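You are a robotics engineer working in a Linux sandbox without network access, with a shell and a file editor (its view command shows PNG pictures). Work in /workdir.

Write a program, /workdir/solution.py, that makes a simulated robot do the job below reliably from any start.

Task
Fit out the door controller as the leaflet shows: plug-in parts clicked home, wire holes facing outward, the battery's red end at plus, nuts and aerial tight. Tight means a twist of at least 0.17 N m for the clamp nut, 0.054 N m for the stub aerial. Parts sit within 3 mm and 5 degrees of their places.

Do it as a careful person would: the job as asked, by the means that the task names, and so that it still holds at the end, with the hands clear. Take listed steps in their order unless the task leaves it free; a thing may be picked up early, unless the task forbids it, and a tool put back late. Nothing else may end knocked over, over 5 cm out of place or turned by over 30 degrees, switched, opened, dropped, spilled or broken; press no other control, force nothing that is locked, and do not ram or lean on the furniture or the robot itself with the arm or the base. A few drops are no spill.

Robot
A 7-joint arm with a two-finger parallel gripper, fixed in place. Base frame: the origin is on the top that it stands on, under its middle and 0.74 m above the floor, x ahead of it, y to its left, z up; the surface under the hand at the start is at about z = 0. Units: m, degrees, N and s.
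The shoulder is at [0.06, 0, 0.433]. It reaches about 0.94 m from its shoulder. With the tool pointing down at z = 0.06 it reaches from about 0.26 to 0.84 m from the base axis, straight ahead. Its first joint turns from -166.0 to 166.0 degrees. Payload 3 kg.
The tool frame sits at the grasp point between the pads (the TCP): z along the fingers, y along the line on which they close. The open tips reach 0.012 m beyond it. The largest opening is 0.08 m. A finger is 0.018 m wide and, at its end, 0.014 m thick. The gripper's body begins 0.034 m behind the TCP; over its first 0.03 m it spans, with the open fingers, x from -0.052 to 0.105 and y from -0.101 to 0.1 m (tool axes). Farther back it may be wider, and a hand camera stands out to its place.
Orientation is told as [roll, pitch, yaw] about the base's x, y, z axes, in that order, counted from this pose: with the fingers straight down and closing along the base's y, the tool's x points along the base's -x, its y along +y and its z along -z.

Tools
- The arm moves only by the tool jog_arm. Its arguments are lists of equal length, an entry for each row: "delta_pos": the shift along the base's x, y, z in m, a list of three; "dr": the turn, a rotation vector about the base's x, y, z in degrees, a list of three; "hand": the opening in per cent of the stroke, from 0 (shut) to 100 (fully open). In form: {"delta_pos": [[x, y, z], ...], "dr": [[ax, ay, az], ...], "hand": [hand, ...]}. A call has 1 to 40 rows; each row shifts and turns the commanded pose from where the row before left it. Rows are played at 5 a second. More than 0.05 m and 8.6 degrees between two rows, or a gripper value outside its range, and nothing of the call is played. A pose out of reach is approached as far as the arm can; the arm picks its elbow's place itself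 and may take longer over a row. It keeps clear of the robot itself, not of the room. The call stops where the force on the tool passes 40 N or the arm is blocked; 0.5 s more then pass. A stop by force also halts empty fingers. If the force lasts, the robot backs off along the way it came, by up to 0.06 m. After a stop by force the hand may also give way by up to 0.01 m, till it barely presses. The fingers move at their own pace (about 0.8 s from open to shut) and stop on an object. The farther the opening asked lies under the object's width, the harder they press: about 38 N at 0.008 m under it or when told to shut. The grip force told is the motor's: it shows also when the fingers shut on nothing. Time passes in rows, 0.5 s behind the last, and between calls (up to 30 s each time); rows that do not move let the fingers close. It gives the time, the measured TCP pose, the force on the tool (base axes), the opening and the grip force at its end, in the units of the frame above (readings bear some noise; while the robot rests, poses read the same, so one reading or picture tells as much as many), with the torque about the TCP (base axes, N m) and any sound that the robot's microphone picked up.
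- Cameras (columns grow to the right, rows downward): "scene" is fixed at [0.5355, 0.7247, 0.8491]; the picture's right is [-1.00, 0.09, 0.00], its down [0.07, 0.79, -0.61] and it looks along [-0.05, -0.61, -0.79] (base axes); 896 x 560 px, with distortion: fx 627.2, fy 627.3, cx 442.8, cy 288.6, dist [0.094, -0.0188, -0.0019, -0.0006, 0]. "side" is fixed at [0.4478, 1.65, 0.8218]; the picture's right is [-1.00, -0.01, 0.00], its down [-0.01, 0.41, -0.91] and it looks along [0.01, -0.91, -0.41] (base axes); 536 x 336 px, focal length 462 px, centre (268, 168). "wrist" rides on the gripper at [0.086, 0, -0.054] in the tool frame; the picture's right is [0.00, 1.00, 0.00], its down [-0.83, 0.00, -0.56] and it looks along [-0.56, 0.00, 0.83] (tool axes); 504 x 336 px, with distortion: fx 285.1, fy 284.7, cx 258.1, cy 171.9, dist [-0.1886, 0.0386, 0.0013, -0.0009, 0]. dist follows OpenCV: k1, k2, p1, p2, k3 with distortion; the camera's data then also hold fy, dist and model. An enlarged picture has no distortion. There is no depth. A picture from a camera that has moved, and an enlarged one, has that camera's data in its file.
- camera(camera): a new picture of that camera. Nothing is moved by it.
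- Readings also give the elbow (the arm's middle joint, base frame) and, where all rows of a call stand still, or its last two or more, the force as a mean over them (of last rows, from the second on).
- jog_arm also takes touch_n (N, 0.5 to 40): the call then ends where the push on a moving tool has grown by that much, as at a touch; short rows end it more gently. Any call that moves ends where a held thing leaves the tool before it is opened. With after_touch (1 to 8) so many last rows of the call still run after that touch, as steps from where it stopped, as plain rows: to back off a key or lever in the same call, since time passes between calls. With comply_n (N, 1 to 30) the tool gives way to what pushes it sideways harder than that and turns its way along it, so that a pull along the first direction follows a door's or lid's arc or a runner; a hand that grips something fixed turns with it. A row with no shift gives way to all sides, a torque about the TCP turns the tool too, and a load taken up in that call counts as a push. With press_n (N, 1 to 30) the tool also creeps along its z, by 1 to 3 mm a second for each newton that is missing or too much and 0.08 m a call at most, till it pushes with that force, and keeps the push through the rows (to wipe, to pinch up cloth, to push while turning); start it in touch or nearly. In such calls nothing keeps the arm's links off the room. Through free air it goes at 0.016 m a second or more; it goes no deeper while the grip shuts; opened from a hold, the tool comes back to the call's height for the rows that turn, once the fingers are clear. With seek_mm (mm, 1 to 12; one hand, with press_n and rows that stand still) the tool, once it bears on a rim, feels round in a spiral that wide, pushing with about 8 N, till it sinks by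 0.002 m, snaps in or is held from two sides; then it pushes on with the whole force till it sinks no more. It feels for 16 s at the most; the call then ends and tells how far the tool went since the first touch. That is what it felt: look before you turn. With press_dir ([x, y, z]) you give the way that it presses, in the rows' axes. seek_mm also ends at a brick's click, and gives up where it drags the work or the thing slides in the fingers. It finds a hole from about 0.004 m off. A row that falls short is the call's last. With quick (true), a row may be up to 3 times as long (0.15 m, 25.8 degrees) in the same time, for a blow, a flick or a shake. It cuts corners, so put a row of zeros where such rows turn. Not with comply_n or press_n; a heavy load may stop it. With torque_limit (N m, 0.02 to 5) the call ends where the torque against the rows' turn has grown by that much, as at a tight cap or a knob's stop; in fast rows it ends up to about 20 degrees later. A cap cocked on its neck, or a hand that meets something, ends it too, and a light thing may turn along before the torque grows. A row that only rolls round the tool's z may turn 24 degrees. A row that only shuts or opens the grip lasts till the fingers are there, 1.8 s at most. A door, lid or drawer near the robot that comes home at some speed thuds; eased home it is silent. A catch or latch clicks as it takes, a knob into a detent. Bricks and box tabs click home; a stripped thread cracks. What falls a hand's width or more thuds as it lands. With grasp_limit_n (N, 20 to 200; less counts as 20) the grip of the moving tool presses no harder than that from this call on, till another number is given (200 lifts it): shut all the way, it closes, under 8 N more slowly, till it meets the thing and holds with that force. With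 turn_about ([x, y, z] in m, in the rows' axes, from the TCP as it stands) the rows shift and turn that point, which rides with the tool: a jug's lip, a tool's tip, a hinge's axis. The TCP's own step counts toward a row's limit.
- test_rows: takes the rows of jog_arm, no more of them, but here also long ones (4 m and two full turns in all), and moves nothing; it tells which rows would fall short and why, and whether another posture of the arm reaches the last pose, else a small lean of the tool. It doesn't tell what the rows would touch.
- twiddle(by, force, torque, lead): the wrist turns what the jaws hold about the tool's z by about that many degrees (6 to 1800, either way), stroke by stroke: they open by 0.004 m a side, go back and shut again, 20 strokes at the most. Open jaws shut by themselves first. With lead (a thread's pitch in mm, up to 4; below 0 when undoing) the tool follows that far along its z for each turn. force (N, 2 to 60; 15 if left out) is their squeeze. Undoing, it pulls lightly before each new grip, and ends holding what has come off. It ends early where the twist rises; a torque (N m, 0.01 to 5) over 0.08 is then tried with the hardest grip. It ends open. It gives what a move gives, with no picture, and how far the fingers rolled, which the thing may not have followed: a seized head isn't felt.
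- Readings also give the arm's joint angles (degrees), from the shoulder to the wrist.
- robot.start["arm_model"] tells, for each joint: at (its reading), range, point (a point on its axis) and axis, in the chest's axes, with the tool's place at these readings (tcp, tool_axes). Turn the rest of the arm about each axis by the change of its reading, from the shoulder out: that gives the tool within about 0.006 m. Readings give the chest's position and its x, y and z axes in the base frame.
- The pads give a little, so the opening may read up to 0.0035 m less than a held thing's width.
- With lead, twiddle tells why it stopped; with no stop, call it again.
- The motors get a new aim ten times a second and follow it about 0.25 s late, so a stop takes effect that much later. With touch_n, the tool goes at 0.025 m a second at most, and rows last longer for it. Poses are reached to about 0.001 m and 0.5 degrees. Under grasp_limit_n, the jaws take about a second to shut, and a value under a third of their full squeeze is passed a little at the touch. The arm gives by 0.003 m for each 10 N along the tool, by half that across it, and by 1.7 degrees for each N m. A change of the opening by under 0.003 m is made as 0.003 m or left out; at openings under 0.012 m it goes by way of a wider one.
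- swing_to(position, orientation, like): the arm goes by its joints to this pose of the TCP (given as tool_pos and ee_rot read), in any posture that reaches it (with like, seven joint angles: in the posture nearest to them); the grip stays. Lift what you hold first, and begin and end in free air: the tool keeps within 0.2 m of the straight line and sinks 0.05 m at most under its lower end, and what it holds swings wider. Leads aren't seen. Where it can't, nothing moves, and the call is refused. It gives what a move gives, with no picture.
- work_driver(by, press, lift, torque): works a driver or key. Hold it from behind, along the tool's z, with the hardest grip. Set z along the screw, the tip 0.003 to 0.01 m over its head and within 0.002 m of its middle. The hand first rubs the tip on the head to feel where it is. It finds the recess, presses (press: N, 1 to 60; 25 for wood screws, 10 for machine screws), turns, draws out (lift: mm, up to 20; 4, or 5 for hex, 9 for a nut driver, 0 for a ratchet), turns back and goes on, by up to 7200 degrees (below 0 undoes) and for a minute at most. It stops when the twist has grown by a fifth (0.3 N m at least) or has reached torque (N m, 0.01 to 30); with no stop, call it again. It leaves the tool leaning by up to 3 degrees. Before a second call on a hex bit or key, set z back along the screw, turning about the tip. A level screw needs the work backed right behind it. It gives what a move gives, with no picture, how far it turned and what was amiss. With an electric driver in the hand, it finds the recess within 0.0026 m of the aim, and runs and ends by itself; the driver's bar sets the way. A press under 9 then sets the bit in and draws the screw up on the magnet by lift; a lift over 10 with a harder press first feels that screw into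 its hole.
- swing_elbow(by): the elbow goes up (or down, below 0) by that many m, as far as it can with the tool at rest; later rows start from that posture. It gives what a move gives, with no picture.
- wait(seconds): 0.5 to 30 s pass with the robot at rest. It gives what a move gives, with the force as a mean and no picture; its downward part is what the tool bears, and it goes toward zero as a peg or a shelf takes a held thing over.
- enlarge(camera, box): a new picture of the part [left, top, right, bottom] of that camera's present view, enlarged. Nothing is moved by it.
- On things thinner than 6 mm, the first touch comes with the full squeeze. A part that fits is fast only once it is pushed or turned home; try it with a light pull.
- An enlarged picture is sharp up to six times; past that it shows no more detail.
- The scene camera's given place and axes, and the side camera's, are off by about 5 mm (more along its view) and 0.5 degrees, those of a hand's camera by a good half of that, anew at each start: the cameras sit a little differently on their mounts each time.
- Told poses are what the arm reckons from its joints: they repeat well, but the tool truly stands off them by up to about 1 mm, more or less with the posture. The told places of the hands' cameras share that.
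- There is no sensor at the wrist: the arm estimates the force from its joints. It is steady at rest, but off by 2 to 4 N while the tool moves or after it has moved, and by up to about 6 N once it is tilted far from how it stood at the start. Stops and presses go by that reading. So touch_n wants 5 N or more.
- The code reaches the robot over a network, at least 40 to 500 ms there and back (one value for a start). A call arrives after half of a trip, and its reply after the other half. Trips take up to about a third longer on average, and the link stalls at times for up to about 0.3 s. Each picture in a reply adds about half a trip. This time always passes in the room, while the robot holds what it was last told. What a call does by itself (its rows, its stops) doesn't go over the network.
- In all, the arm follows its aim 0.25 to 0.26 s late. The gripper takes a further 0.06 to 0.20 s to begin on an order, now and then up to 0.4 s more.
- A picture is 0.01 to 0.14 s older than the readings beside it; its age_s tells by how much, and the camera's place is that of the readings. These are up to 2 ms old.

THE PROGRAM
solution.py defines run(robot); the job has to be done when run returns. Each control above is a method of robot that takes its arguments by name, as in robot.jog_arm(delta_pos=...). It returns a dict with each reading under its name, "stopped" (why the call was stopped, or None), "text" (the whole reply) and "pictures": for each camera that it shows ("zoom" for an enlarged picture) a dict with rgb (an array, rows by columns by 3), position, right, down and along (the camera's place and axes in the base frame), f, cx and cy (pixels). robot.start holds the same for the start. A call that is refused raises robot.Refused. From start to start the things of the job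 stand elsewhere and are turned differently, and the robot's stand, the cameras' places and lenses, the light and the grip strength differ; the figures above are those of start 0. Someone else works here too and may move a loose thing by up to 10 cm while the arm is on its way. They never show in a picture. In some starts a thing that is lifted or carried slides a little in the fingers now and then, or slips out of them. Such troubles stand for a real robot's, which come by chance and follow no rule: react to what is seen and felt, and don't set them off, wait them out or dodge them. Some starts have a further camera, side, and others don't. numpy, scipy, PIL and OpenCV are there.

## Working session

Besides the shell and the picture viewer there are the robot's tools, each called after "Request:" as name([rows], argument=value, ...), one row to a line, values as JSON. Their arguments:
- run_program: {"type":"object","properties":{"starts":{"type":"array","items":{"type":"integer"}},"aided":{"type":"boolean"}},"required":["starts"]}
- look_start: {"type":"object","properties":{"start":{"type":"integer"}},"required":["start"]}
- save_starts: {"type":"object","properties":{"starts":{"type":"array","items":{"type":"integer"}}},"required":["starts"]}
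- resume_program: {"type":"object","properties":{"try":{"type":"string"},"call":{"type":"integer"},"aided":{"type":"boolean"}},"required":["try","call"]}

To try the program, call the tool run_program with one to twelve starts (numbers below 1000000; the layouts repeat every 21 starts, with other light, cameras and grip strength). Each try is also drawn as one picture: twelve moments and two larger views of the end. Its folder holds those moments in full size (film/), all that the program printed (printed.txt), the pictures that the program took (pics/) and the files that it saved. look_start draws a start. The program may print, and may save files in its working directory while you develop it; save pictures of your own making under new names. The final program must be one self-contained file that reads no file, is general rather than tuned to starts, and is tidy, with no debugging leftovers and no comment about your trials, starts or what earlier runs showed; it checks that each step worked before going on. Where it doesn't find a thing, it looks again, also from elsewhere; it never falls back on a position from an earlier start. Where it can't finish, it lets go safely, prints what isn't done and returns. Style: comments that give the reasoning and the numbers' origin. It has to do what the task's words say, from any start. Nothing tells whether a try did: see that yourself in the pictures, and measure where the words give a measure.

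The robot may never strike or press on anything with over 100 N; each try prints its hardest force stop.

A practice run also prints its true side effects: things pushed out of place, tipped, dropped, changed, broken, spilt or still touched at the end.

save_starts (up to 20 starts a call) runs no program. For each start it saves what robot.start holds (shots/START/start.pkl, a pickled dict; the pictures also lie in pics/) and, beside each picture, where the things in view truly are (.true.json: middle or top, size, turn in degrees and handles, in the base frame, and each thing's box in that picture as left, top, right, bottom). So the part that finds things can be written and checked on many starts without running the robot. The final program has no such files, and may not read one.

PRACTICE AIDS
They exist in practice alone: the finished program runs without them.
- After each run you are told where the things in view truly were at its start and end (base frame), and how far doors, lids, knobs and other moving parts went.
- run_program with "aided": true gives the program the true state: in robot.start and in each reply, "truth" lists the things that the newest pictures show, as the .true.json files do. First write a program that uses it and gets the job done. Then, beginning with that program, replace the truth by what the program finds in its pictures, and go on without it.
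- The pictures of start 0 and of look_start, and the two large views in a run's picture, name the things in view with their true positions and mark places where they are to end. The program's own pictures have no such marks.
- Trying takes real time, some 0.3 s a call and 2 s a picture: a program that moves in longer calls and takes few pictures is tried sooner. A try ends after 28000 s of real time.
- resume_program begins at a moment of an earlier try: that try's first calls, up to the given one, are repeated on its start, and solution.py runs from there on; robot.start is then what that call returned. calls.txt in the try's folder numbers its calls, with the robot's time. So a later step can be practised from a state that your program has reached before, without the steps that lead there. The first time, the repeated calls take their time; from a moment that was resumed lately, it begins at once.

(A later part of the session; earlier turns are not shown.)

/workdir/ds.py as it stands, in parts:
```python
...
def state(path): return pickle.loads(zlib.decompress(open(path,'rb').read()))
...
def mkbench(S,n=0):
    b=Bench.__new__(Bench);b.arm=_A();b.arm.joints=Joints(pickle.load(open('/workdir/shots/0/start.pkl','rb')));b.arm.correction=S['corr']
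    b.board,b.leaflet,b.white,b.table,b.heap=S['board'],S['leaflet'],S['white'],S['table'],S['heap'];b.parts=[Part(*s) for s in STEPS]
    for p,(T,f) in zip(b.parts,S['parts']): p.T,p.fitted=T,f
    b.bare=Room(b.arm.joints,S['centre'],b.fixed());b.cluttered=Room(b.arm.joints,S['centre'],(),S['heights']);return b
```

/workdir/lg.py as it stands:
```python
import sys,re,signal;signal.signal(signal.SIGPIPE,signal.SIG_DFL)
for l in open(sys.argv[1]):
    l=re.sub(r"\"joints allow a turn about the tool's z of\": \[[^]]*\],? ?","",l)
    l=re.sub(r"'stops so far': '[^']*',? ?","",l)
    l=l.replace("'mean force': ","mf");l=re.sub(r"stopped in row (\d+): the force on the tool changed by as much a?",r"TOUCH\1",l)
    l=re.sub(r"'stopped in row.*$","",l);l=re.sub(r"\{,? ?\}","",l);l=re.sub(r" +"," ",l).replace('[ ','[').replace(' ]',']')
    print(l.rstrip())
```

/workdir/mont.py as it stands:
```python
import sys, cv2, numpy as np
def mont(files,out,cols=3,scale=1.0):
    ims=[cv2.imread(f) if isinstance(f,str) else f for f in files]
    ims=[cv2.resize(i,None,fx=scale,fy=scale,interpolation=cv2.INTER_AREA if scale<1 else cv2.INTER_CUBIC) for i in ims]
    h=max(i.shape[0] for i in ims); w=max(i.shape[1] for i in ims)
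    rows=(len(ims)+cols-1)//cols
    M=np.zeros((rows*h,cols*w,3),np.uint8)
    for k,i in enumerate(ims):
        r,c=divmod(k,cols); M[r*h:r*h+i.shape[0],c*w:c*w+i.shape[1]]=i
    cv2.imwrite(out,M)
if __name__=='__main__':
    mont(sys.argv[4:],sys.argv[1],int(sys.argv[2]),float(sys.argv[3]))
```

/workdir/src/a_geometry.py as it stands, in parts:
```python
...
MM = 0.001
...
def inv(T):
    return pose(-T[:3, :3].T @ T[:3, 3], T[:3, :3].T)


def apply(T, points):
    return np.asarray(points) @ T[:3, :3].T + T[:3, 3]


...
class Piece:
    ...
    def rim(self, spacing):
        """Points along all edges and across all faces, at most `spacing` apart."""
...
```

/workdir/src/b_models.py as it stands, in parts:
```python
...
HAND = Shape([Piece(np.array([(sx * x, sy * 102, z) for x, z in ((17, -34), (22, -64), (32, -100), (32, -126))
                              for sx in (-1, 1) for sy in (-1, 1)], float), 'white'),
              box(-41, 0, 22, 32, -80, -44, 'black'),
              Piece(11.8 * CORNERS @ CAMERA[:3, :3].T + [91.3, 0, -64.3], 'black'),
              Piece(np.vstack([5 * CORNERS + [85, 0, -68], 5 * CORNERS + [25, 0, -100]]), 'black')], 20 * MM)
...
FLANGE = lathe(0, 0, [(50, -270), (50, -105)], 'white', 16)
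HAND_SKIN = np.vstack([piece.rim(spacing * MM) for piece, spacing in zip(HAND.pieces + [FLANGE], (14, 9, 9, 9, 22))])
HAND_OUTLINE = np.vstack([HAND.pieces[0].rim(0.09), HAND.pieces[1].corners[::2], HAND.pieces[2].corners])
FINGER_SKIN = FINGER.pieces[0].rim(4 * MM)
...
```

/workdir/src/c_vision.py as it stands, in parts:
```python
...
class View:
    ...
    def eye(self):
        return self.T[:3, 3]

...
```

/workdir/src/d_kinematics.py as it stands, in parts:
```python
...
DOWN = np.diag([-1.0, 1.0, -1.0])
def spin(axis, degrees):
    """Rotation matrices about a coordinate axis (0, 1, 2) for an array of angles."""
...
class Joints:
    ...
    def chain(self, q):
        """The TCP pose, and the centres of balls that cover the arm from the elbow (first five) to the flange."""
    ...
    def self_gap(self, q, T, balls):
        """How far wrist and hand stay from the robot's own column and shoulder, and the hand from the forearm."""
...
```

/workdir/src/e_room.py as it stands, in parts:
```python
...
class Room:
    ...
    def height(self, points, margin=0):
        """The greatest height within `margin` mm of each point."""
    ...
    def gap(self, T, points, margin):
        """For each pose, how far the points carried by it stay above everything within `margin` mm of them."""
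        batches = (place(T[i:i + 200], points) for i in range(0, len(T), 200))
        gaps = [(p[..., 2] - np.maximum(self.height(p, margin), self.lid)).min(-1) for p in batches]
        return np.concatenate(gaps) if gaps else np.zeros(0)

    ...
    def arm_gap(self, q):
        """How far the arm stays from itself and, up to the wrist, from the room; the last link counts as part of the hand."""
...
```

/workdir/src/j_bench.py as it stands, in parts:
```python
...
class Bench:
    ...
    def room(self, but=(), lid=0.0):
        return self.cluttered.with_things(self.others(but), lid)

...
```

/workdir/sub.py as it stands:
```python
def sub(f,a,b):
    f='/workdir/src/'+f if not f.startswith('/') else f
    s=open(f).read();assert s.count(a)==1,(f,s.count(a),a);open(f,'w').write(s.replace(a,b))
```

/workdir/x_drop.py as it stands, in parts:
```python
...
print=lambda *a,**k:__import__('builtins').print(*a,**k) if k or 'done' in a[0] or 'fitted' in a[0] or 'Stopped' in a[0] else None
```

```bash
cd /workdir && python3 lg.py runs/025_start3/out.txt | grep -v " fit d" | awk '($1>=645 && $1<=654) || ($1>=736 && $1<=742) || ($1>=808 && $1<=815)' | cut -c1-170; sed -n 125,145p src/b_models.py; cat > t80.py <<'E'
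from ds import *
np.set_printoptions(precision=4,suppress=True,linewidth=200)
b=mkbench(state('runs/025_start3/state01.pkz'));room=b.room([b.parts[2]]);J=b.arm.joints
for q in ([-56.9, 33.2, 38.2, 163.4, -10.8, 22.6, -141.1],[-54.0, 37.3, 33.1, 162.6, -13.5, 17.0, -141.7],[-52.6, 37.4, 32.5, 161.9, -13.6, 18.0, -140.9]):
    q=np.array(q);T,balls=J.chain(q);print('tcp',T[:3,3],'arm gap',room.arm_gap(q[None]),'self',J.self_gap(q,T,balls))
    print(' balls',balls.round(3).tolist())
    for k,piece in enumerate(HAND.pieces+[FLANGE]):
        p=apply(T,piece.rim(.005))
        for m in (0,5,10,15):
            g=p[:,2]-room.height(p,m);print('  piece',k,m,round(g.min()*1e3,1),p[g.argmin()].round(3),end='')
        print()
E
OMP_NUM_THREADS=1 python3 t80.py
```

```text
645 1142 interpret d130 grey plug 2 score 572 lead 141 [0.74 0.72] [373.3 -269.1 12.5] up [-0. 0. 1.] 2.5
645 1142 PLAN grey plug up [-0. 0. 1.] width 16.0 24 at [0. 0. 24.] lean 0 (0, 'SEAT') 0.9
648 1150 look_again d131 [0.2 0.2 -0.1 0.1 0. -0.]
648 1150 shares 0.85
650 1154 jog {'touch_n': 7} [0. 0. -41.] z 29.3 F [0.0, 0.9, 1.2] o 23.5 TOUCH9
651 1156 jog {'touch_n': 7} [0. 0. -5.3] z 29.3 F [0.5, 0.5, 0.7] o 23.5 TOUCH2
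652 1157 TROUBLE in take the fingers met something above the part
653 1159 jog {'touch_n': 15} [0. 0. 39.7] z 69.8 F [0.5, 0.0, -1.5] o 23.5
653 1159 RECOVERED from the fingers met something above the part
654 1163 jog {'touch_n': 15} [0. 0. 56.3] z 126.2 F [-0.4, -0.1, -1.5] o 23.5
737 1317 look_again d157 [0.2 0.2 -0.3 -0.1 0.1 -0.4]
737 1317 shares 0.81
739 1323 jog {'touch_n': 7} [0. 0. -62.4] z 37.9 F [-0.6, 0.7, 1.1] o 45.5 TOUCH13
740 1324 jog {'touch_n': 7} [0. 0. -11.5] z 37.9 F [-0.8, 0.9, 1.5] o 45.6 TOUCH2
741 1325 TROUBLE in take the fingers met something above the part
742 1328 jog {'touch_n': 15} [0. 0. 51.2] z 89.5 F [-0.2, 1.1, -1.8] o 45.6
742 1328 RECOVERED from the fingers met something above the part
810 1466 look_again d178 [0.6 -0.2 -0.1 -0. -0.2 0.1]
810 1466 shares 0.74
812 1471 jog {'touch_n': 7} [0. 0. -37.4] z 37.4 F [-0.4, 0.7, 3.9] o 23.8 TOUCH8
813 1472 jog {'touch_n': 7} [0. 0. -4.1] z 37.4 F [-0.4, 0.6, 2.8] o 23.9 TOUCH1
814 1473 TROUBLE in take the fingers met something above the part
815 1476 jog {'touch_n': 15} [0. 0. 33.] z 70.3 F [0.3, 0.4, -0.5] o 23.9
815 1476 RECOVERED from the fingers met something above the part
LEAFLET = Shape([Piece(np.array([(x, y, z) for x in (-210, 210) for y, z in ((0, 0), (150, 265), (193, 0))], float), 'board')], 6 * MM)
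# The slab that carries the arm, and the post on it (base frame).
PEDESTAL = Shape([box(-26, 43, 347, 348, 70, 102, 'black'), lathe(-145, 160, [(45, 102), (45, 1200)], 'black', 8)], 20 * MM)

# The hand in the tool's frame. Camera axes are columns: right, down, along.
CAMERA = pose((0.086, 0, -0.054), np.array([[0, 1, 0], [-0.8264, 0, -0.5631], [-0.5631, 0, 0.8264]]).T)
HAND = Shape([Piece(np.array([(sx * x, sy * 102, z) for x, z in ((17, -34), (22, -64), (32, -100), (32, -126))
                              for sx in (-1, 1) for sy in (-1, 1)], float), 'white'),
              box(-41, 0, 22, 32, -80, -44, 'black'),
              Piece(11.8 * CORNERS @ CAMERA[:3, :3].T + [91.3, 0, -64.3], 'black'),
              Piece(np.vstack([5 * CORNERS + [85, 0, -68], 5 * CORNERS + [25, 0, -100]]), 'black')], 20 * MM)
# The finger on the +y side, its pad at y = 0.
FINGER = Shape([Piece(np.array([(s * x, y, z) for s in (-1, 1) for x, y, z in (
    (9, 0, 12), (9, 14, 12), (9, 0, -7), (10.5, 27, -26), (10.5, 27, -36), (10.5, 8, -36))], float), 'black')], 20 * MM)
# The arm's last link, a plain cylinder behind the hand.
FLANGE = lathe(0, 0, [(50, -270), (50, -105)], 'white', 16)
HAND_SKIN = np.vstack([piece.rim(spacing * MM) for piece, spacing in zip(HAND.pieces + [FLANGE], (14, 9, 9, 9, 22))])
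HAND_OUTLINE = np.vstack([HAND.pieces[0].rim(0.09), HAND.pieces[1].corners[::2], HAND.pieces[2].corners])
FINGER_SKIN = FINGER.pieces[0].rim(4 * MM)


tcp [0.2831 0.04   0.0844] arm gap [0.0558] self 0.05583110100158138
 balls [[0.246, -0.12, 0.679], [0.208, -0.206, 0.645], [0.3, -0.156, 0.564], [0.297, -0.126, 0.49], [0.303, -0.041, 0.413], [0.303, 0.019, 0.318], [0.29, -0.045, 0.293], [0.379, -0.057, 0.275], [0.353, -0.03, 0.223]]
  piece 0 0 19.1 [0.347 0.057 0.103]  piece 0 5 19.1 [0.351 0.061 0.103]  piece 0 10 19.1 [0.356 0.066 0.103]  piece 0 15 19.1 [0.363 0.073 0.103]
  piece 1 0 110.5 [0.279 0.035 0.138]  piece 1 5 110.5 [0.29  0.045 0.138]  piece 1 10 110.5 [0.295 0.05  0.138]  piece 1 15 110.5 [0.295 0.05  0.138]
  piece 2 0 56.4 [ 0.365 -0.048  0.074]  piece 2 5 55.3 [ 0.363 -0.046  0.073]  piece 2 10 42.6 [ 0.365 -0.026  0.068]  piece 2 15 42.6 [ 0.365 -0.026  0.068]
  piece 3 0 71.5 [ 0.364 -0.035  0.083]  piece 3 5 69.8 [ 0.356 -0.027  0.096]  piece 3 10 61.3 [ 0.36  -0.031  0.087]  piece 3 15 57.5 [ 0.364 -0.035  0.083]
  piece 4 0 121.0 [ 0.369 -0.006  0.147]  piece 4 5 117.6 [ 0.367 -0.015  0.143]  piece 4 10 99.7 [ 0.385 -0.002  0.183]  piece 4 15 80.8 [ 0.379 -0.006  0.163]
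tcp [0.2838 0.0389 0.0649] arm gap [0.056] self 0.056037735660433574
 balls [[0.263, -0.131, 0.659], [0.22, -0.215, 0.626], [0.308, -0.166, 0.54], [0.3, -0.134, 0.467], [0.301, -0.047, 0.392], [0.295, 0.016, 0.299], [0.281, -0.048, 0.272], [0.371, -0.062, 0.258], [0.347, -0.034, 0.205]]
  piece 0 0 2.4 [0.347 0.055 0.086]  piece 0 5 2.2 [0.344 0.052 0.086]  piece 0 10 1.8 [0.337 0.045 0.086]  piece 0 15 1.6 [0.331 0.04  0.085]
  piece 1 0 92.0 [0.288 0.043 0.118]  piece 1 5 90.8 [0.278 0.033 0.118]  piece 1 10 90.4 [0.271 0.026 0.118]  piece 1 15 90.4 [0.271 0.026 0.118]
  piece 2 0 38.8 [ 0.349 -0.044  0.05 ]  piece 2 5 36.4 [ 0.355 -0.051  0.054]  piece 2 10 25.6 [ 0.366 -0.028  0.051]  piece 2 15 25.6 [ 0.366 -0.028  0.051]
  piece 3 0 53.9 [ 0.356 -0.044  0.066]  piece 3 5 53.9 [ 0.356 -0.044  0.066]  piece 3 10 44.1 [ 0.36  -0.033  0.07 ]  piece 3 15 40.3 [ 0.364 -0.037  0.066]
  piece 4 0 105.0 [ 0.359 -0.015  0.13 ]  piece 4 5 102.0 [ 0.353 -0.026  0.128]  piece 4 10 98.3 [ 0.356 -0.03   0.124]  piece 4 15 77.0 [ 0.379 -0.008  0.161]
tcp [0.2839 0.0392 0.0631] arm gap [0.0558] self 0.0557629005238285
 balls [[0.266, -0.127, 0.658], [0.225, -0.212, 0.626], [0.312, -0.163, 0.54], [0.305, -0.131, 0.467], [0.304, -0.045, 0.39], [0.298, 0.017, 0.297], [0.285, -0.047, 0.271], [0.375, -0.059, 0.256], [0.35, -0.032, 0.203]]
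  piece 0 0 -0.7 [0.348 0.056 0.083]  piece 0 5 -0.8 [0.344 0.053 0.083]  piece 0 10 -1.0 [0.337 0.046 0.083]  piece 0 15 -1.1 [0.332 0.041 0.083]
  piece 1 0 89.3 [0.289 0.044 0.116]  piece 1 5 89.1 [0.279 0.034 0.116]  piece 1 10 88.9 [0.272 0.027 0.116]  piece 1 15 88.9 [0.272 0.027 0.116]
  piece 2 0 36.6 [ 0.349 -0.044  0.048]  piece 2 5 34.3 [ 0.358 -0.048  0.052]  piece 2 10 23.0 [ 0.366 -0.027  0.049]  piece 2 15 23.0 [ 0.366 -0.027  0.049]
  piece 3 0 51.7 [ 0.357 -0.043  0.063]  piece 3 5 51.7 [ 0.357 -0.043  0.063]  piece 3 10 41.6 [ 0.361 -0.032  0.067]  piece 3 15 37.8 [ 0.364 -0.036  0.064]
  piece 4 0 101.6 [ 0.369 -0.007  0.127]  piece 4 5 98.0 [ 0.366 -0.017  0.124]  piece 4 10 86.5 [0.383 0.    0.169]  piece 4 15 64.8 [ 0.379 -0.01   0.148]
```

```bash
cd /workdir && grep -n -A12 "def rim" src/a_geometry.py; python3 - <<'E'
from ds import *
from mont import mont
print(len(HAND_SKIN),len(HAND_OUTLINE),len(FINGER_SKIN))
import glob
d='runs/025_start3/'
mont([glob.glob(d+n+'*.jpg')[0] for n in ('d131','d157','d178','d130')]+[d+'pics/'+x for x in sorted(os.listdir(d+'pics')) if x.endswith('png') and 640<=int(x.split('_')[0])<=662][:2],'v/m1.png',3)
E
```

```text
101:    def rim(self, spacing):
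102-        """Points along all edges and across all faces, at most `spacing` apart."""
103-        points = [self.corners]
104-        for a, b, c in self.triangles:
105-            n = int(np.ceil(2 * max(np.linalg.norm([b - a, c - a, c - b], axis=1)) / spacing))
106-            u, v = np.triu_indices(n + 1)
107-            points.append(a + np.outer(u / n, b - a) + np.outer(1 - v / n, c - a))
108-        points = np.vstack(points)
109-        _, first = np.unique(np.round(points / (0.9 * spacing)), axis=0, return_index=True)
110-        return np.unique(np.vstack([self.corners, points[first]]), axis=0)
111-
112-
113-def box(x, y, size_x, size_y, z0, z1, paint, bevel=0.0):
902 27 367
```

View /workdir/v/m1.png

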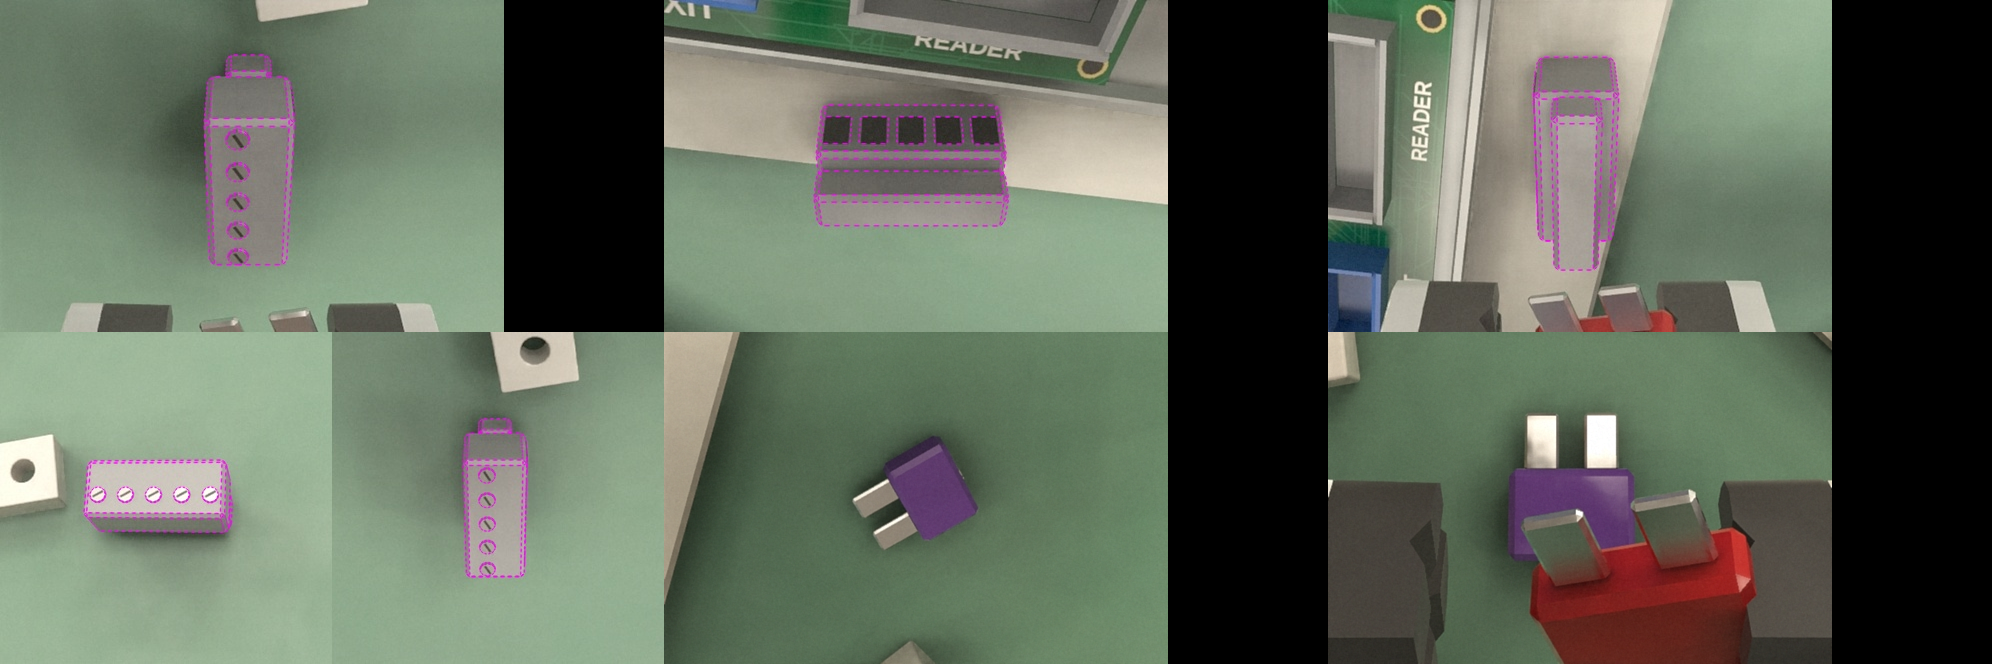

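```bash
cd /workdir && grep -n -i -E "stud|lathe" src/b_models.py | cut -c1-220; cat > t81.py <<'E'
from ds import *
b=mkbench(state('runs/025_start3/state01.pkz'));room=b.bare
rng=np.random.default_rng(0);N=60000
studs=[apply(b.board,[x*MM,0,0]) for x in (55,125)];top=room.height(studs[0],2);print(top)
R=spin(2,rng.uniform(0,360,N))@spin(1,rng.uniform(-60,60,N))@spin(0,rng.uniform(-15,15,N))@DOWN
T=np.tile(np.eye(4),(N,1,1));T[:,:3,:3]=R;T[:,:3,3]=studs[0]+np.c_[rng.uniform(-.14,.14,(N,2)),rng.uniform(.025,.08,N)]
pts=np.array([s+[.003*np.cos(a),.003*np.sin(a),z] for s in studs for a in np.radians(range(0,360,60)) for z in np.arange(top,.03,-.004)])
loc=np.einsum('nij,nkj->nki',np.linalg.inv(T)[:,:3,:3],np.broadcast_to(pts,(N,)+pts.shape))+np.linalg.inv(T)[:,None,:3,3]
loc=loc.astype(np.float32)
d=np.min([np.max([loc@pl[:3]+pl[3] for pl in p.planes.astype(np.float32)],0).min(1) for p in HAND.pieces+[FLANGE]],0)
for sp,m in (((14,9,9,9,22),5),((11,9,9,9,22),5),((9,9,9,9,16),5),((8,8,8,8,16),5),((7,7,7,7,14),5),((10,9,9,9,16),7),((9,9,9,9,16),6),((14,9,9,9,22),8)):
    S=np.vstack([p.rim(s*MM) for p,s in zip(HAND.pieces+[FLANGE],sp)]);t=time.time();ok=room.gap(T,S,m)>.0025
    print(sp,m,len(S),ok.sum(),[(ok&(d<x*MM)).sum() for x in (-2,0,1,2,3)],round(time.time()-t,1))
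E
OMP_NUM_THREADS=1 python3 t81.py; grep -n "HAND_SKIN" src/*.py | cut -c1-150
```

```text
34:        pieces += [box(x, -8, 5.7, 0.4, 11.3, 19.5, 'black'), lathe(x, 2.1, [(2.1, 24.4), (2.1, 25.05)], 'tin', 12)]
62:             [box(0, 0, 90, 20, 0, 10, 'white')] + [lathe(x, 0, [(3.75, -0.05), (3.75, 10.05)], 'black', 16) for x in (-35, 35)],
64:NUT = Kind('clamp nut', [lathe(0, 0, [(11.6, 5), (11.6, 15.5)], 'brass', 24), lathe(0, 0, [(7, 0), (7, 5)], 'brass', 24),
65:                         lathe(0, 0, [(3.2, -0.05), (3.2, 0)], 'black', 16)],
68:              [lathe(0, 0, [(7, 0), (7, 10)], 'brass', 24), lathe(0, 0, [(7, 10), (7, 30), (4.6, 37)], 'black', 24),
69:               lathe(0, 0, [(4.6, 37), (4.6, 61.4), (3, 65)], 'black', 24)],
89:        pieces += [lathe(x, y, [(r, PCB_TOP), (r, z)], paint, 16) for r, z, paint in ((2.8, 19.65, 'brass'), (1.75, 19.7, 'black'))]
101:    pieces += [lathe(x, 0, [(3, PLATE_TOP), (3, 82.5), (1.7, 84)], 'steel') for x in (55, 125)]
102:    return pieces + [lathe(17, 52, [(5.6, PCB_TOP), (5.6, 25.7)], 'brass', 6), lathe(17, 52, [(2.9, 25.7), (2.9, 31.5), (1.7, 33)], 'brass')]
127:PEDESTAL = Shape([box(-26, 43, 347, 348, 70, 102, 'black'), lathe(-145, 160, [(45, 102), (45, 1200)], 'black', 8)], 20 * MM)
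140:FLANGE = lathe(0, 0, [(50, -270), (50, -105)], 'white', 16)
0.08370000000000001
(14, 9, 9, 9, 22) 5 902 31183 [np.int64(302), np.int64(446), np.int64(556), np.int64(762), np.int64(1047)] 3.0
(11, 9, 9, 9, 22) 5 1166 30413 [np.int64(70), np.int64(99), np.int64(133), np.int64(224), np.int64(417)] 3.9
(9, 9, 9, 9, 16) 5 1758 30172 [np.int64(6), np.int64(23), np.int64(48), np.int64(129), np.int64(287)] 5.9
(8, 8, 8, 8, 16) 5 1999 30119 [np.int64(5), np.int64(16), np.int64(41), np.int64(103), np.int64(255)] 6.8
(7, 7, 7, 7, 14) 5 2731 29819 [np.int64(3), np.int64(6), np.int64(9), np.int64(23), np.int64(100)] 8.3
(10, 9, 9, 9, 16) 7 1430 29038 [np.int64(4), np.int64(19), np.int64(34), np.int64(71), np.int64(176)] 3.7
(9, 9, 9, 9, 16) 6 1758 29590 [np.int64(5), np.int64(11), np.int64(27), np.int64(74), np.int64(187)] 5.3
(14, 9, 9, 9, 22) 8 902 28928 [np.int64(23), np.int64(71), np.int64(114), np.int64(203), np.int64(348)] 1.8
src/b_models.py:141:HAND_SKIN = np.vstack([piece.rim(spacing * MM) for piece, spacing in zip(HAND.pieces + [FLANGE], (14, 9, 9, 9, 22))])
src/e_room.py:115:        points, arm = np.vstack([HAND_SKIN, load]), self.arm_gap(q)
src/e_room.py:131:        T[:, 2, 3] = ndimage.maximum_filter1d(T[:, 2, 3] + 0.032 - self.gap(T, np.vstack([HAND_SKIN, load]), 15), 17)
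src/f_arm.py:98:        return 0.024 - room.gap(T[None], np.vstack([HAND_SKIN, self.outline()]), 15)[0]
src/k_plan.py:58:    body = room.gap(T[i], HAND_SKIN, 5)
src/k_plan.py:314:            cost += crowding(solid, T, 0, PINCH) + room.reach(T)[1] + 40 * np.maximum(0.005 - room.gap(T, HAND_SKIN, 5), 0)
```

```bash
cd /workdir && python3 - <<'E'
from sub import sub
sub('b_models.py',"""HAND_SKIN = np.vstack([piece.rim(spacing * MM) for piece, spacing in zip(HAND.pieces + [FLANGE], (14, 9, 9, 9, 22))])
""","""# Points all over the hand. A stud can pass between those of the coarse set, unless it is given a wide margin.
HAND_SKIN, HAND_FINE = (np.vstack([piece.rim(spacing * MM) for piece, spacing in zip(HAND.pieces + [FLANGE], spacings)])
                        for spacings in ((14, 9, 9, 9, 22), (7, 7, 7, 7, 14)))
""")
sub('k_plan.py',"""    body = room.gap(T[i], HAND_SKIN, 5)
""","""    body = room.gap(T[i], HAND_SKIN, 15)
    body[body < 0.012] = room.gap(T[i[body < 0.012]], HAND_FINE, 5)
""")
E
sed -n 1,75p src/b_models.py; cat st2.py; python3 st2.py 025 | grep -v " OK" | cut -c1-200 | head -50
```

```text
# ---------------------------------------------------------------- what the things look like
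#
# All sizes are in mm, measured from enlarged pictures. A part's origin is the middle of its underside, z up.
# The board's frame has its origin on the table under the middle of the chassis, x along the board towards the
# battery tray and y towards the leaflet; "outward" for the wire holes is -y, and the tray's plus label is at +y.

BOARD_TOP, PLATE_TOP, PCB_TOP, BATTERY_TOP = 8.0, 12.0, 19.6, 52.0
HALF_TURN, FLIP = pose(R=turn(Z, 180)), pose(np.array([0, 0, 10]) * MM, turn(X, 180))


class Kind:
    """One sort of part: its shape, how it can be held and how it is fixed.

    grips lists the axes that the jaws may close along, each with the block that they take (size x, size y, from z,
    to z); on a round part that is a narrow strip, since a pad touches it along a line.
    same lists the turns that leave the part as it was; rests lists the directions that can point up when it lies still.
    """

    def __init__(self, name, pieces, paint, fixing, grips, same, rests):
        self.name, self.shape, self.paint, self.fixing = name, Shape(pieces), paint, fixing
        self.grips, self.same, self.rests = grips, same, rests
        self.pale = np.ptp(COLOURS[paint]) < 0.1


def both_ways(*block):
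    return [(X, block), (Y, block)]


def plug(paint, ways):
    pieces = [box(0, 0, 7.5 * ways, 16, 8.4, 24.4, paint, 1), box(0, 0, 7.5 * ways, 9, 0, 8.4, paint, 1)]
    for x in 7.5 * (np.arange(ways) - (ways - 1) / 2):
        pieces += [box(x, -8, 5.7, 0.4, 11.3, 19.5, 'black'), lathe(x, 2.1, [(2.1, 24.4), (2.1, 25.05)], 'tin', 12)]
    return Kind(f'{paint} plug', pieces, paint, 'click', both_ways(7.5 * ways, 16, 8.4, 24.4), [pose()], (Z, Y, -Y, X, -X, -Z))


def fuse(paint):
    pieces = [box(0, 0, 19, 6.1, 8, 21, paint, 1)] + [box(x, 0, 4.6, 1.4, 0, 8, 'tin', 0.3) for x in (-4.65, 4.65)]
    return Kind(f'{paint} fuse', pieces, paint, 'click', both_ways(19, 6.1, 8, 21), TWO_WAYS, (Z, Y, X, -Z))


TWO_WAYS = [pose(), HALF_TURN]
ALL_ROUND = [pose(R=turn(Z, a)) for a in range(0, 360, 15)]
RED_FUSE, PURPLE_FUSE = fuse('red'), fuse('purple')
GREY_PLUG, BLUE_PLUG, GREEN_PLUG, ORANGE_PLUG = plug('grey', 5), plug('blue', 3), plug('green', 4), plug('orange', 2)
RELAY = Kind('relay', [box(0, 0, 28, 21, 0, 8, 'black', 1), box(0, 0, 28, 21, 8, 32, 'yellow', 1)],
             'yellow', 'click', both_ways(28, 21, 8, 32), TWO_WAYS, (Z, Y, X, -Z))
RADIO = Kind('radio module',
             [box(0, 0, 34, 12, 0, 8, 'black', 1), box(0, 0, 40, 26, 8, 9.6, 'red', 0.3), box(0, 0, 38, 25, 9.6, 18.7, 'tin', 1)],
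             'tin', 'click', both_ways(40, 26, 8, 18.7), TWO_WAYS, (Z, -Z, Y, X))
CARD = Kind('speech card',
            [box(0, 0, 44, 1.6, 0, 31.6, 'navy', 0.55)] + [box(x, 0, 16.2, 5.2, 12.4, 26.8, 'black', 0.7) for x in (-10.4, 10.4)],
            'navy', 'click', [(Y, (37, 5.2, 12.4, 26.8)), (X, (44, 1.6, 15, 30))], TWO_WAYS, (Z, Y))
BATTERY = Kind('battery',
               [box(0, 0, 43, 97, 0, 46, 'dark', 1), box(0, 0, 43, 97, 46, BATTERY_TOP, 'black', 1),
                box(0, 36, 34, 20, 52, 52.2, 'red'), box(0, -36, 34, 20, 52, 52.2, 'grey')]
               + [box(0, y, 6, 10, 52, 55, 'tin', 0.5) for y in (-36, 36)],
               # Counted from 6 mm up, the steps between grasps keep the pads' edges out of the groove under the lid.
               'black', 'lay', [(X, (43, 97, 6, BATTERY_TOP)), (Z, (43, 97, 0, BATTERY_TOP))], [pose()], (Z, X, -X, Y, -Y, -Z))
CLAMP = Kind('battery clamp',
             [box(0, 0, 90, 20, 0, 10, 'white')] + [lathe(x, 0, [(3.75, -0.05), (3.75, 10.05)], 'black', 16) for x in (-35, 35)],
             'white', 'lay', [(Y, (90, 20, 0, 10))], TWO_WAYS + [FLIP, FLIP @ HALF_TURN], (Z, Y))
NUT = Kind('clamp nut', [lathe(0, 0, [(11.6, 5), (11.6, 15.5)], 'brass', 24), lathe(0, 0, [(7, 0), (7, 5)], 'brass', 24),
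                         lathe(0, 0, [(3.2, -0.05), (3.2, 0)], 'black', 16)],
           'brass', 'screw', [(X, (23.2, 6, 5, 15.5))], ALL_ROUND, (Z, Y, -Z))
AERIAL = Kind('stub aerial',
              [lathe(0, 0, [(7, 0), (7, 10)], 'brass', 24), lathe(0, 0, [(7, 10), (7, 30), (4.6, 37)], 'black', 24),
               lathe(0, 0, [(4.6, 37), (4.6, 61.4), (3, 65)], 'black', 24)],
              'black', 'screw', [(X, (9.2, 6, 37, 62))], ALL_ROUND, (Z, Y))

# The leaflet's steps in their order: the part, where its origin ends up, and how far above that it first meets its seat.
STEPS = [(RED_FUSE, (18, -8, PCB_TOP), 7.7), (PURPLE_FUSE, (-20, -8, PCB_TOP), 7.7),
         (GREY_PLUG, (13.25, -56, PCB_TOP), 7.8), (BLUE_PLUG, (-35.75, -56, PCB_TOP), 7.8),
         (GREEN_PLUG, (-81, -56, PCB_TOP), 7.8), (ORANGE_PLUG, (-122.5, -56, PCB_TOP), 7.8),
import glob,re,sys
pat=sys.argv[1];allof=len(sys.argv)>2;tot={}
for d in sorted(glob.glob(f'runs/{pat}_start*')):
    cur=None
    for l in open(d+'/out.txt'):
        w=l.split()
        if len(w)<3: continue
        if w[2]=='DROP' and cur is None: cur=dict(n=w[0],t=int(w[1]),kind=' '.join(l[l.index('DROP')+5:l.index('[')].split()),off=l[l.index('['):].strip(),ev=[])
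        elif cur is not None:
            if w[2]=='RECOVERED' and 'dropped' not in l: cur['ev'].append(' '.join(w[4:]).replace('the part ','')[:22]+'@'+w[0])
            if w[2]=='find_again' and w[-1]=='False': cur['ev'].append('NOTFOUND@'+w[0])
            if w[2]=='DROP': cur['ev'].append('DROP')
            if 'SNATCH' in l: cur['ev'].append('sn')
            if w[2]=='DRAG' and w[3]!='None': cur['ev'].append('drag')
            if w[2] in('FITTED','FAILED','LEFT','TIME'):
                dt=int(w[1])-cur['t'];k=tot.setdefault(cur['kind'].split()[-1],[0,0]);k[0]+=1;k[1]+=w[2]!='FITTED'
                if allof or w[2]!='FITTED' or len([e for e in cur['ev'] if e not in('sn','DROP')])>1: print(d[5:],cur['n'],cur['kind'],cur['off'],w[2],dt,cur['ev'])
                cur=None
print(tot)
025_start1 1412 battery clamp [-4. -2.  0.] FAILED 215 ['NOTFOUND@1588']
025_start11 1464 clamp nut [29. 28. -0.] FAILED 208 ['NOTFOUND@1616']
025_start11 1633 stub aerial [ 40. -15.  -0.] FAILED 90 ['there is no way to tak@1652', 'there is no way to tak@1665', 'there is no way to tak@1678']
025_start13 1336 battery clamp [ 3. -0. -0.] FAILED 257 ['NOTFOUND@1517']
025_start13 1532 stub aerial [-14.  66.  -0.] FAILED 360 ['the jaws missed the pa@1560', 'NOTFOUND@1768']
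025_start14 193 red fuse [ 24. -12.   0.] FITTED 186 ['has slid too far betwe@269', 'slipped out of the fin@283']
025_start14 1333 battery clamp [-4.  1. -0.] FAILED 352 ['there is no way to tak@1429', 'there is no way to tak@1602', 'there is no way to tak@1630']
025_start3 225 red fuse [-96.  -6.  -0.] FAILED 444 ['sn', 'stopped on the way: ou@251', 'sn', 'stopped on the way: ou@264', 'drag', 'sn', 'stopped on the way: ou@294', 'sn', 'NOTFOUND@491']
025_start3 707 grey plug [-9. 19. -0.] FITTED 572 ['the fingers met someth@742', 'the fingers met someth@767', 'the fingers met someth@791', 'the fingers met someth@815', 'the fingers met someth@839',
025_start3 1086 blue plug [ -1. -25.  -0.] FITTED 268 ['has slid too far betwe@1169', 'has given way between @1212']
025_start3 1336 orange plug [-0. 16. -0.] FITTED 305 ['sn', 'has slid too far betwe@1443', 'has slid too far betwe@1477']
025_start3 1762 radio module [22. 15. -0.] TIME 115 []
025_start4 1048 radio module [-33.  10.  -0.] FITTED 247 ['slipped out of the fin@1081', 'has given way between @1204']
025_start4 1457 clamp nut [2. 3. 0.] FAILED 683 ['sn', 'sn', 'sn', 'sn', 'sn', 'sn', 'sn', 'sn', 'sn', 'sn', 'sn', 'sn', 'sn', 'sn', 'sn']
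025_start4 1850 clamp nut [ 60. -24.  -0.] FAILED 315 ['DROP', 'NOTFOUND@2119']
025_start4 2137 stub aerial [-5. -2.  0.] TIME 179 ['sn', 'something is in the wa@2265']
025_start5 1504 battery clamp [ 30. -39.  -0.] FAILED 448 ['sn', 'sn', 'sn', 'sn', 'sn', 'sn', 'sn', 'sn', 'sn', 'sn', 'sn', 'sn']
025_start6 603 blue plug [-14. -26.  -0.] FAILED 173 ['sn', 'the fingers met someth@640', 'there is no way to tak@655', 'there is no way to tak@670', 'there is no way to tak@687']
025_start6 969 relay [ 15. -18.  -0.] FITTED 192 ['slipped out of the fin@999', 'has given way between @1060']
025_start6 1107 radio module [ 1. -4. -0.] FAILED 253 ['NOTFOUND@1284']
025_start6 1486 battery clamp [ 2. -4. -0.] FAILED 296 ['NOTFOUND@1684']
025_start6 1719 stub aerial [-13.  48.   0.] FAILED 270 ['NOTFOUND@1899']
025_start9 1449 battery clamp [-3.  2. -0.] FAILED 188 ['NOTFOUND@1612']
{'fuse': [20, 1], 'plug': [38, 1], 'relay': [19, 0], 'module': [10, 2], 'card': [8, 0], 'battery': [9, 0], 'clamp': [9, 6], 'aerial': [9, 4], 'nut': [6, 3]}
```

```bash
cd /workdir && for c in "1 1412 1470" "11 1464 1520" "13 1336 1400" "4 1850 2010" "6 1107 1160" "6 1486 1540" "9 1449 1500" "6 1719 1770" "13 1560 1640"; do set -- $c; echo "== $c"; python3 lg.py runs/025_start$1/out.txt | grep -E "interpret|look_over|DROP|TROUBLE" | awk -v a=$2 -v b=$3 '$1>=a && $1<=b' | cut -c1-130 | head -7; awk -v a=$2 -v b=$3 '$1>=a && $1<=b' runs/025_start$1/truth.txt | tail -2 | cut -c1-120; done
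```

```text
== 1 1412 1470
1412 2127 DROP battery clamp [-4. -2. 0.]
1412 2127 TROUBLE in seat dropped
1420 2136 interpret d341 battery clamp 2 score -284 lead 999 [0.19 -0.19] [507.9 -115.6 88.1] up [0.33 0.51 0.79] 0.5
1426 2141 look_over d342 [521.4 -111.2 24.9]
1430 2147 interpret d343 battery clamp 2 score -114 lead 79 [0.16 -0.04] [338.2 15.3 23.3] up [-0.33 -0.44 0.83] 1.1
1435 2154 interpret d344 battery clamp 2 score -249 lead 176 [0.21 -0.28] [380.6 -76.2 37.] up [-0.24 0.97 0.09] 1.3
1439 2159 interpret d345 battery clamp 2 score -358 lead 117 [0.08 -0.81] [368.3 -48.7 31.9] up [0.73 0.65 -0.19] 1.3
1469 battery clamp [0.498, -0.122, 0.069] 138.0 180 [0.064, 0.074]
1470 battery clamp [0.498, -0.122, 0.069] 138.0 180 [0.064, 0.074]
== 11 1464 1520
1464 2699 DROP clamp nut [29. 28. -0.]
1464 2699 TROUBLE in seat dropped
1472 2712 interpret d387 clamp nut 2 score -301 lead 999 [0.19 -0.94] [153.7 -250.9 93.7] up [0.17 0.19 0.97] 0.4
1473 2715 look_over d388 [172.8 -241. 26.53]
1520 2771 interpret d389 clamp nut 2 score 234 lead 5 [0.16 0.96] [204.9 -664.3 5.6] up [0.11 -0.72 0.68] 1.0
1520 clamp nut [0.177, -0.221, 0.082] -57.0 180 [0.074, 0.09]
1520 clamp nut [0.198, -0.205, 0.088] 67.0 0 [0.08, 0.096]
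== 13 1336 1400
1336 2229 DROP battery clamp [3. -0. -0.]
1336 2229 TROUBLE in seat dropped
1345 2243 interpret d336 battery clamp 2 score -982 lead 999 [0.09 -0.69] [174.2 -232.7 86.8] up [-0.16 -0.02 0.99] 0.5
1351 2248 look_over d337 [166.3 -237.3 24.75]
1356 2258 interpret d338 battery clamp 2 score -547 lead 93 [0. -0.81] [538.4 -93. 9.9] up [-0.57 0.82 -0.03] 1.1
1361 2269 interpret d339 battery clamp 2 score -82 lead 78 [0.22 -0.08] [129.5 -277.7 14.6] up [-0.56 0.76 -0.33] 1.1
1366 2280 interpret d340 battery clamp 2 score -263 lead 246 [0.1 -0.44] [611.1 299.6 15.6] up [0.66 0.68 -0.31] 1.2
1399 battery clamp [0.163, -0.282, 0.046] 46.0 130 [0.008, 0.084]
1400 battery clamp [0.163, -0.282, 0.046] 46.0 130 [0.008, 0.084]
== 4 1850 2010
1850 2773 DROP clamp nut [60. -24. -0.]
1850 2773 TROUBLE in seat dropped
1860 2781 look_over d449 [420. -79.2 24.78]
1864 2786 interpret d450 clamp nut 2 score 189 lead 86 [0.61 0.23] [418.8 -74.7 25.7] up [-0.53 -0.6 -0.6] 1.1
1893 2830 interpret d464 clamp nut 2 score 266 lead 125 [0.72 0.7] [350.7 288.6 11.2] up [-0.05 0.99 0.1] 1.0
1920 2870 interpret d470 clamp nut 2 score 312 lead 45 [0.71 0.69] [355.4 286. 7.8] up [-0. -0. 1.] 1.0
1940 2911 DROP clamp nut [3. 35. -0.]
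2010 clamp nut [0.395, 0.251, 0.008] -2.0 180 [0.0, 0.016]
2010 clamp nut [0.36, -0.007, 0.072] 15.0 0 [0.064, 0.08]
== 6 1107 1160
1107 1915 DROP radio module [1. -4. -0.]
1107 1915 TROUBLE in seat dropped
1116 1930 interpret d255 radio module 2 score -634 lead 999 [0.35 -1.] [333.2 94.8 33.2] up [-0.08 -0.23 0.97] 0.6
1122 1935 look_over d256 [354.1 85.2 26.95]
1127 1944 interpret d257 radio module 2 score -230 lead 23 [0.19 -0.37] [496.5 -144.6 28.4] up [0.98 0.14 0.13] 1.6
1131 1950 interpret d258 radio module 2 score -24 lead 61 [0.24 -0.08] [494.4 -121.8 8.1] up [-0.23 0.28 -0.93] 1.6
1135 1957 interpret d259 radio module 2 score -383 lead 27 [0.12 -0.6] [268.5 -542.9 24.3] up [0.86 -0.16 -0.49] 1.6
1157 radio module [0.304, 0.093, 0.032] -93.0 163 [0.019, 0.045]
1160 radio module [0.304, 0.093, 0.032] -93.0 163 [0.019, 0.045]
== 6 1486 1540
1486 2547 DROP battery clamp [2. -4. -0.]
1486 2547 TROUBLE in seat dropped
1494 2560 interpret d324 battery clamp 2 score -443 lead 999 [0.1 -0.24] [293.6 -38.8 85.1] up [0.09 -0.58 0.81] 0.5
1500 2564 look_over d325 [304.2 -52.1 23.6]
1504 2572 interpret d326 battery clamp 2 score -344 lead 169 [0.14 -0.39] [282.2 22.1 26.7] up [-0.32 0.93 0.18] 1.3
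1508 2579 interpret d327 battery clamp 2 score -377 lead 26 [0.07 -0.65] [275.7 644.5 8.7] up [-0.36 0.9 0.26] 1.1
1512 2585 interpret d328 battery clamp 2 score -569 lead 104 [0.02 -0.67] [417.7 637.1 9.8] up [-0.56 0.77 0.31] 1.2
1539 battery clamp [0.302, -0.045, 0.069] 84.0 180 [0.064, 0.074]
1540 battery clamp [0.302, -0.045, 0.069] 84.0 180 [0.064, 0.074]
== 9 1449 1500
1449 2256 DROP battery clamp [-3. 2. -0.]
1449 2256 TROUBLE in seat dropped
1458 2268 interpret d340 battery clamp 2 score -364 lead 999 [0.15 -0.23] [276. -141.6 71.] up [-0.03 0.69 0.73] 0.6
1464 2272 look_over d341 [290.9 -163. 25.05]
1468 2279 interpret d342 battery clamp 2 score -435 lead 122 [0.23 -0.7] [260. 62.7 36.7] up [-0.49 0.87 -0.05] 0.9
1472 2285 interpret d343 battery clamp 2 score -293 lead 69 [0.32 -0.44] [272.3 92.9 30.6] up [0. 0.92 0.4] 1.3
1476 2291 interpret d344 battery clamp 2 score -314 lead 60 [0.25 -0.53] [260.5 32.7 38.6] up [-0.18 0.98 -0.12] 1.4
1499 battery clamp [0.273, -0.142, 0.074] -93.0 90 [0.064, 0.084]
1500 battery clamp [0.273, -0.142, 0.074] -93.0 90 [0.064, 0.084]
== 6 1719 1770
1719 2888 DROP stub aerial [-13. 48. 0.]
1719 2888 TROUBLE in seat dropped
1727 2900 interpret d354 stub aerial 2 score -343 lead 999 [0.15 -0.76] [339.8 32.6 64.6] up [-0.15 -0.02 0.99] 0.5
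1733 2905 look_over d355 [335.3 65.6 30.4]
1737 2912 interpret d356 stub aerial 2 score 121 lead 101 [0.31 0.28] [295.9 82.5 42.8] up [0.14 0.99 0.04] 1.3
1739 2917 interpret d357 stub aerial 3 score 72 lead 154 [0.23 0.2] [297.9 87.1 40.8] up [-0.3 0.94 -0.14] 1.5
1743 2925 interpret d358 stub aerial 2 score 74 lead 54 [0.31 0.36] [492.2 25.4 35.3] up [-0.18 0.23 0.96] 1.2
1768 stub aerial [0.298, 0.084, 0.046] 92.0 89 [0.037, 0.055]
1769 stub aerial [0.298, 0.084, 0.046] 92.0 89 [0.037, 0.055]
== 13 1560 1640
1567 2579 interpret d370 stub aerial 2 score -205 lead 999 [0.1 -0.35] [259. -213. 53.8] up [-0.48 0.24 0.84] 0.5
1573 2583 look_over d371 [249.2 -196.27 26.7]
1577 2590 interpret d372 stub aerial 2 score 328 lead 253 [0.38 0.62] [249.1 -196.3 26.1] up [-0.1 0.99 0.] 0.9
1579 2594 interpret d373 stub aerial 3 score 461 lead 451 [0.37 0.63] [249. -196.3 26.1] up [0.04 1. 0.] 1.5
1581 2598 interpret d374 stub aerial 4 score 635 lead 645 [0.39 0.63] [249. -196.2 26.1] up [0.03 1. 0.] 2.1
1585 2606 interpret d375 stub aerial 2 score -37 lead 30 [0.16 -0.37] [171. -271.1 13.] up [0.19 0.86 0.48] 1.0
1589 2611 interpret d376 stub aerial 2 score 328 lead 330 [0.4 0.61] [249.2 -196.2 25.7] up [-0.29 0.96 0.01] 1.3
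1637 stub aerial [0.249, -0.196, 0.027] -120.0 90 [0.019, 0.035]
1638 stub aerial [0.249, -0.196, 0.027] -120.0 90 [0.019, 0.035]
```

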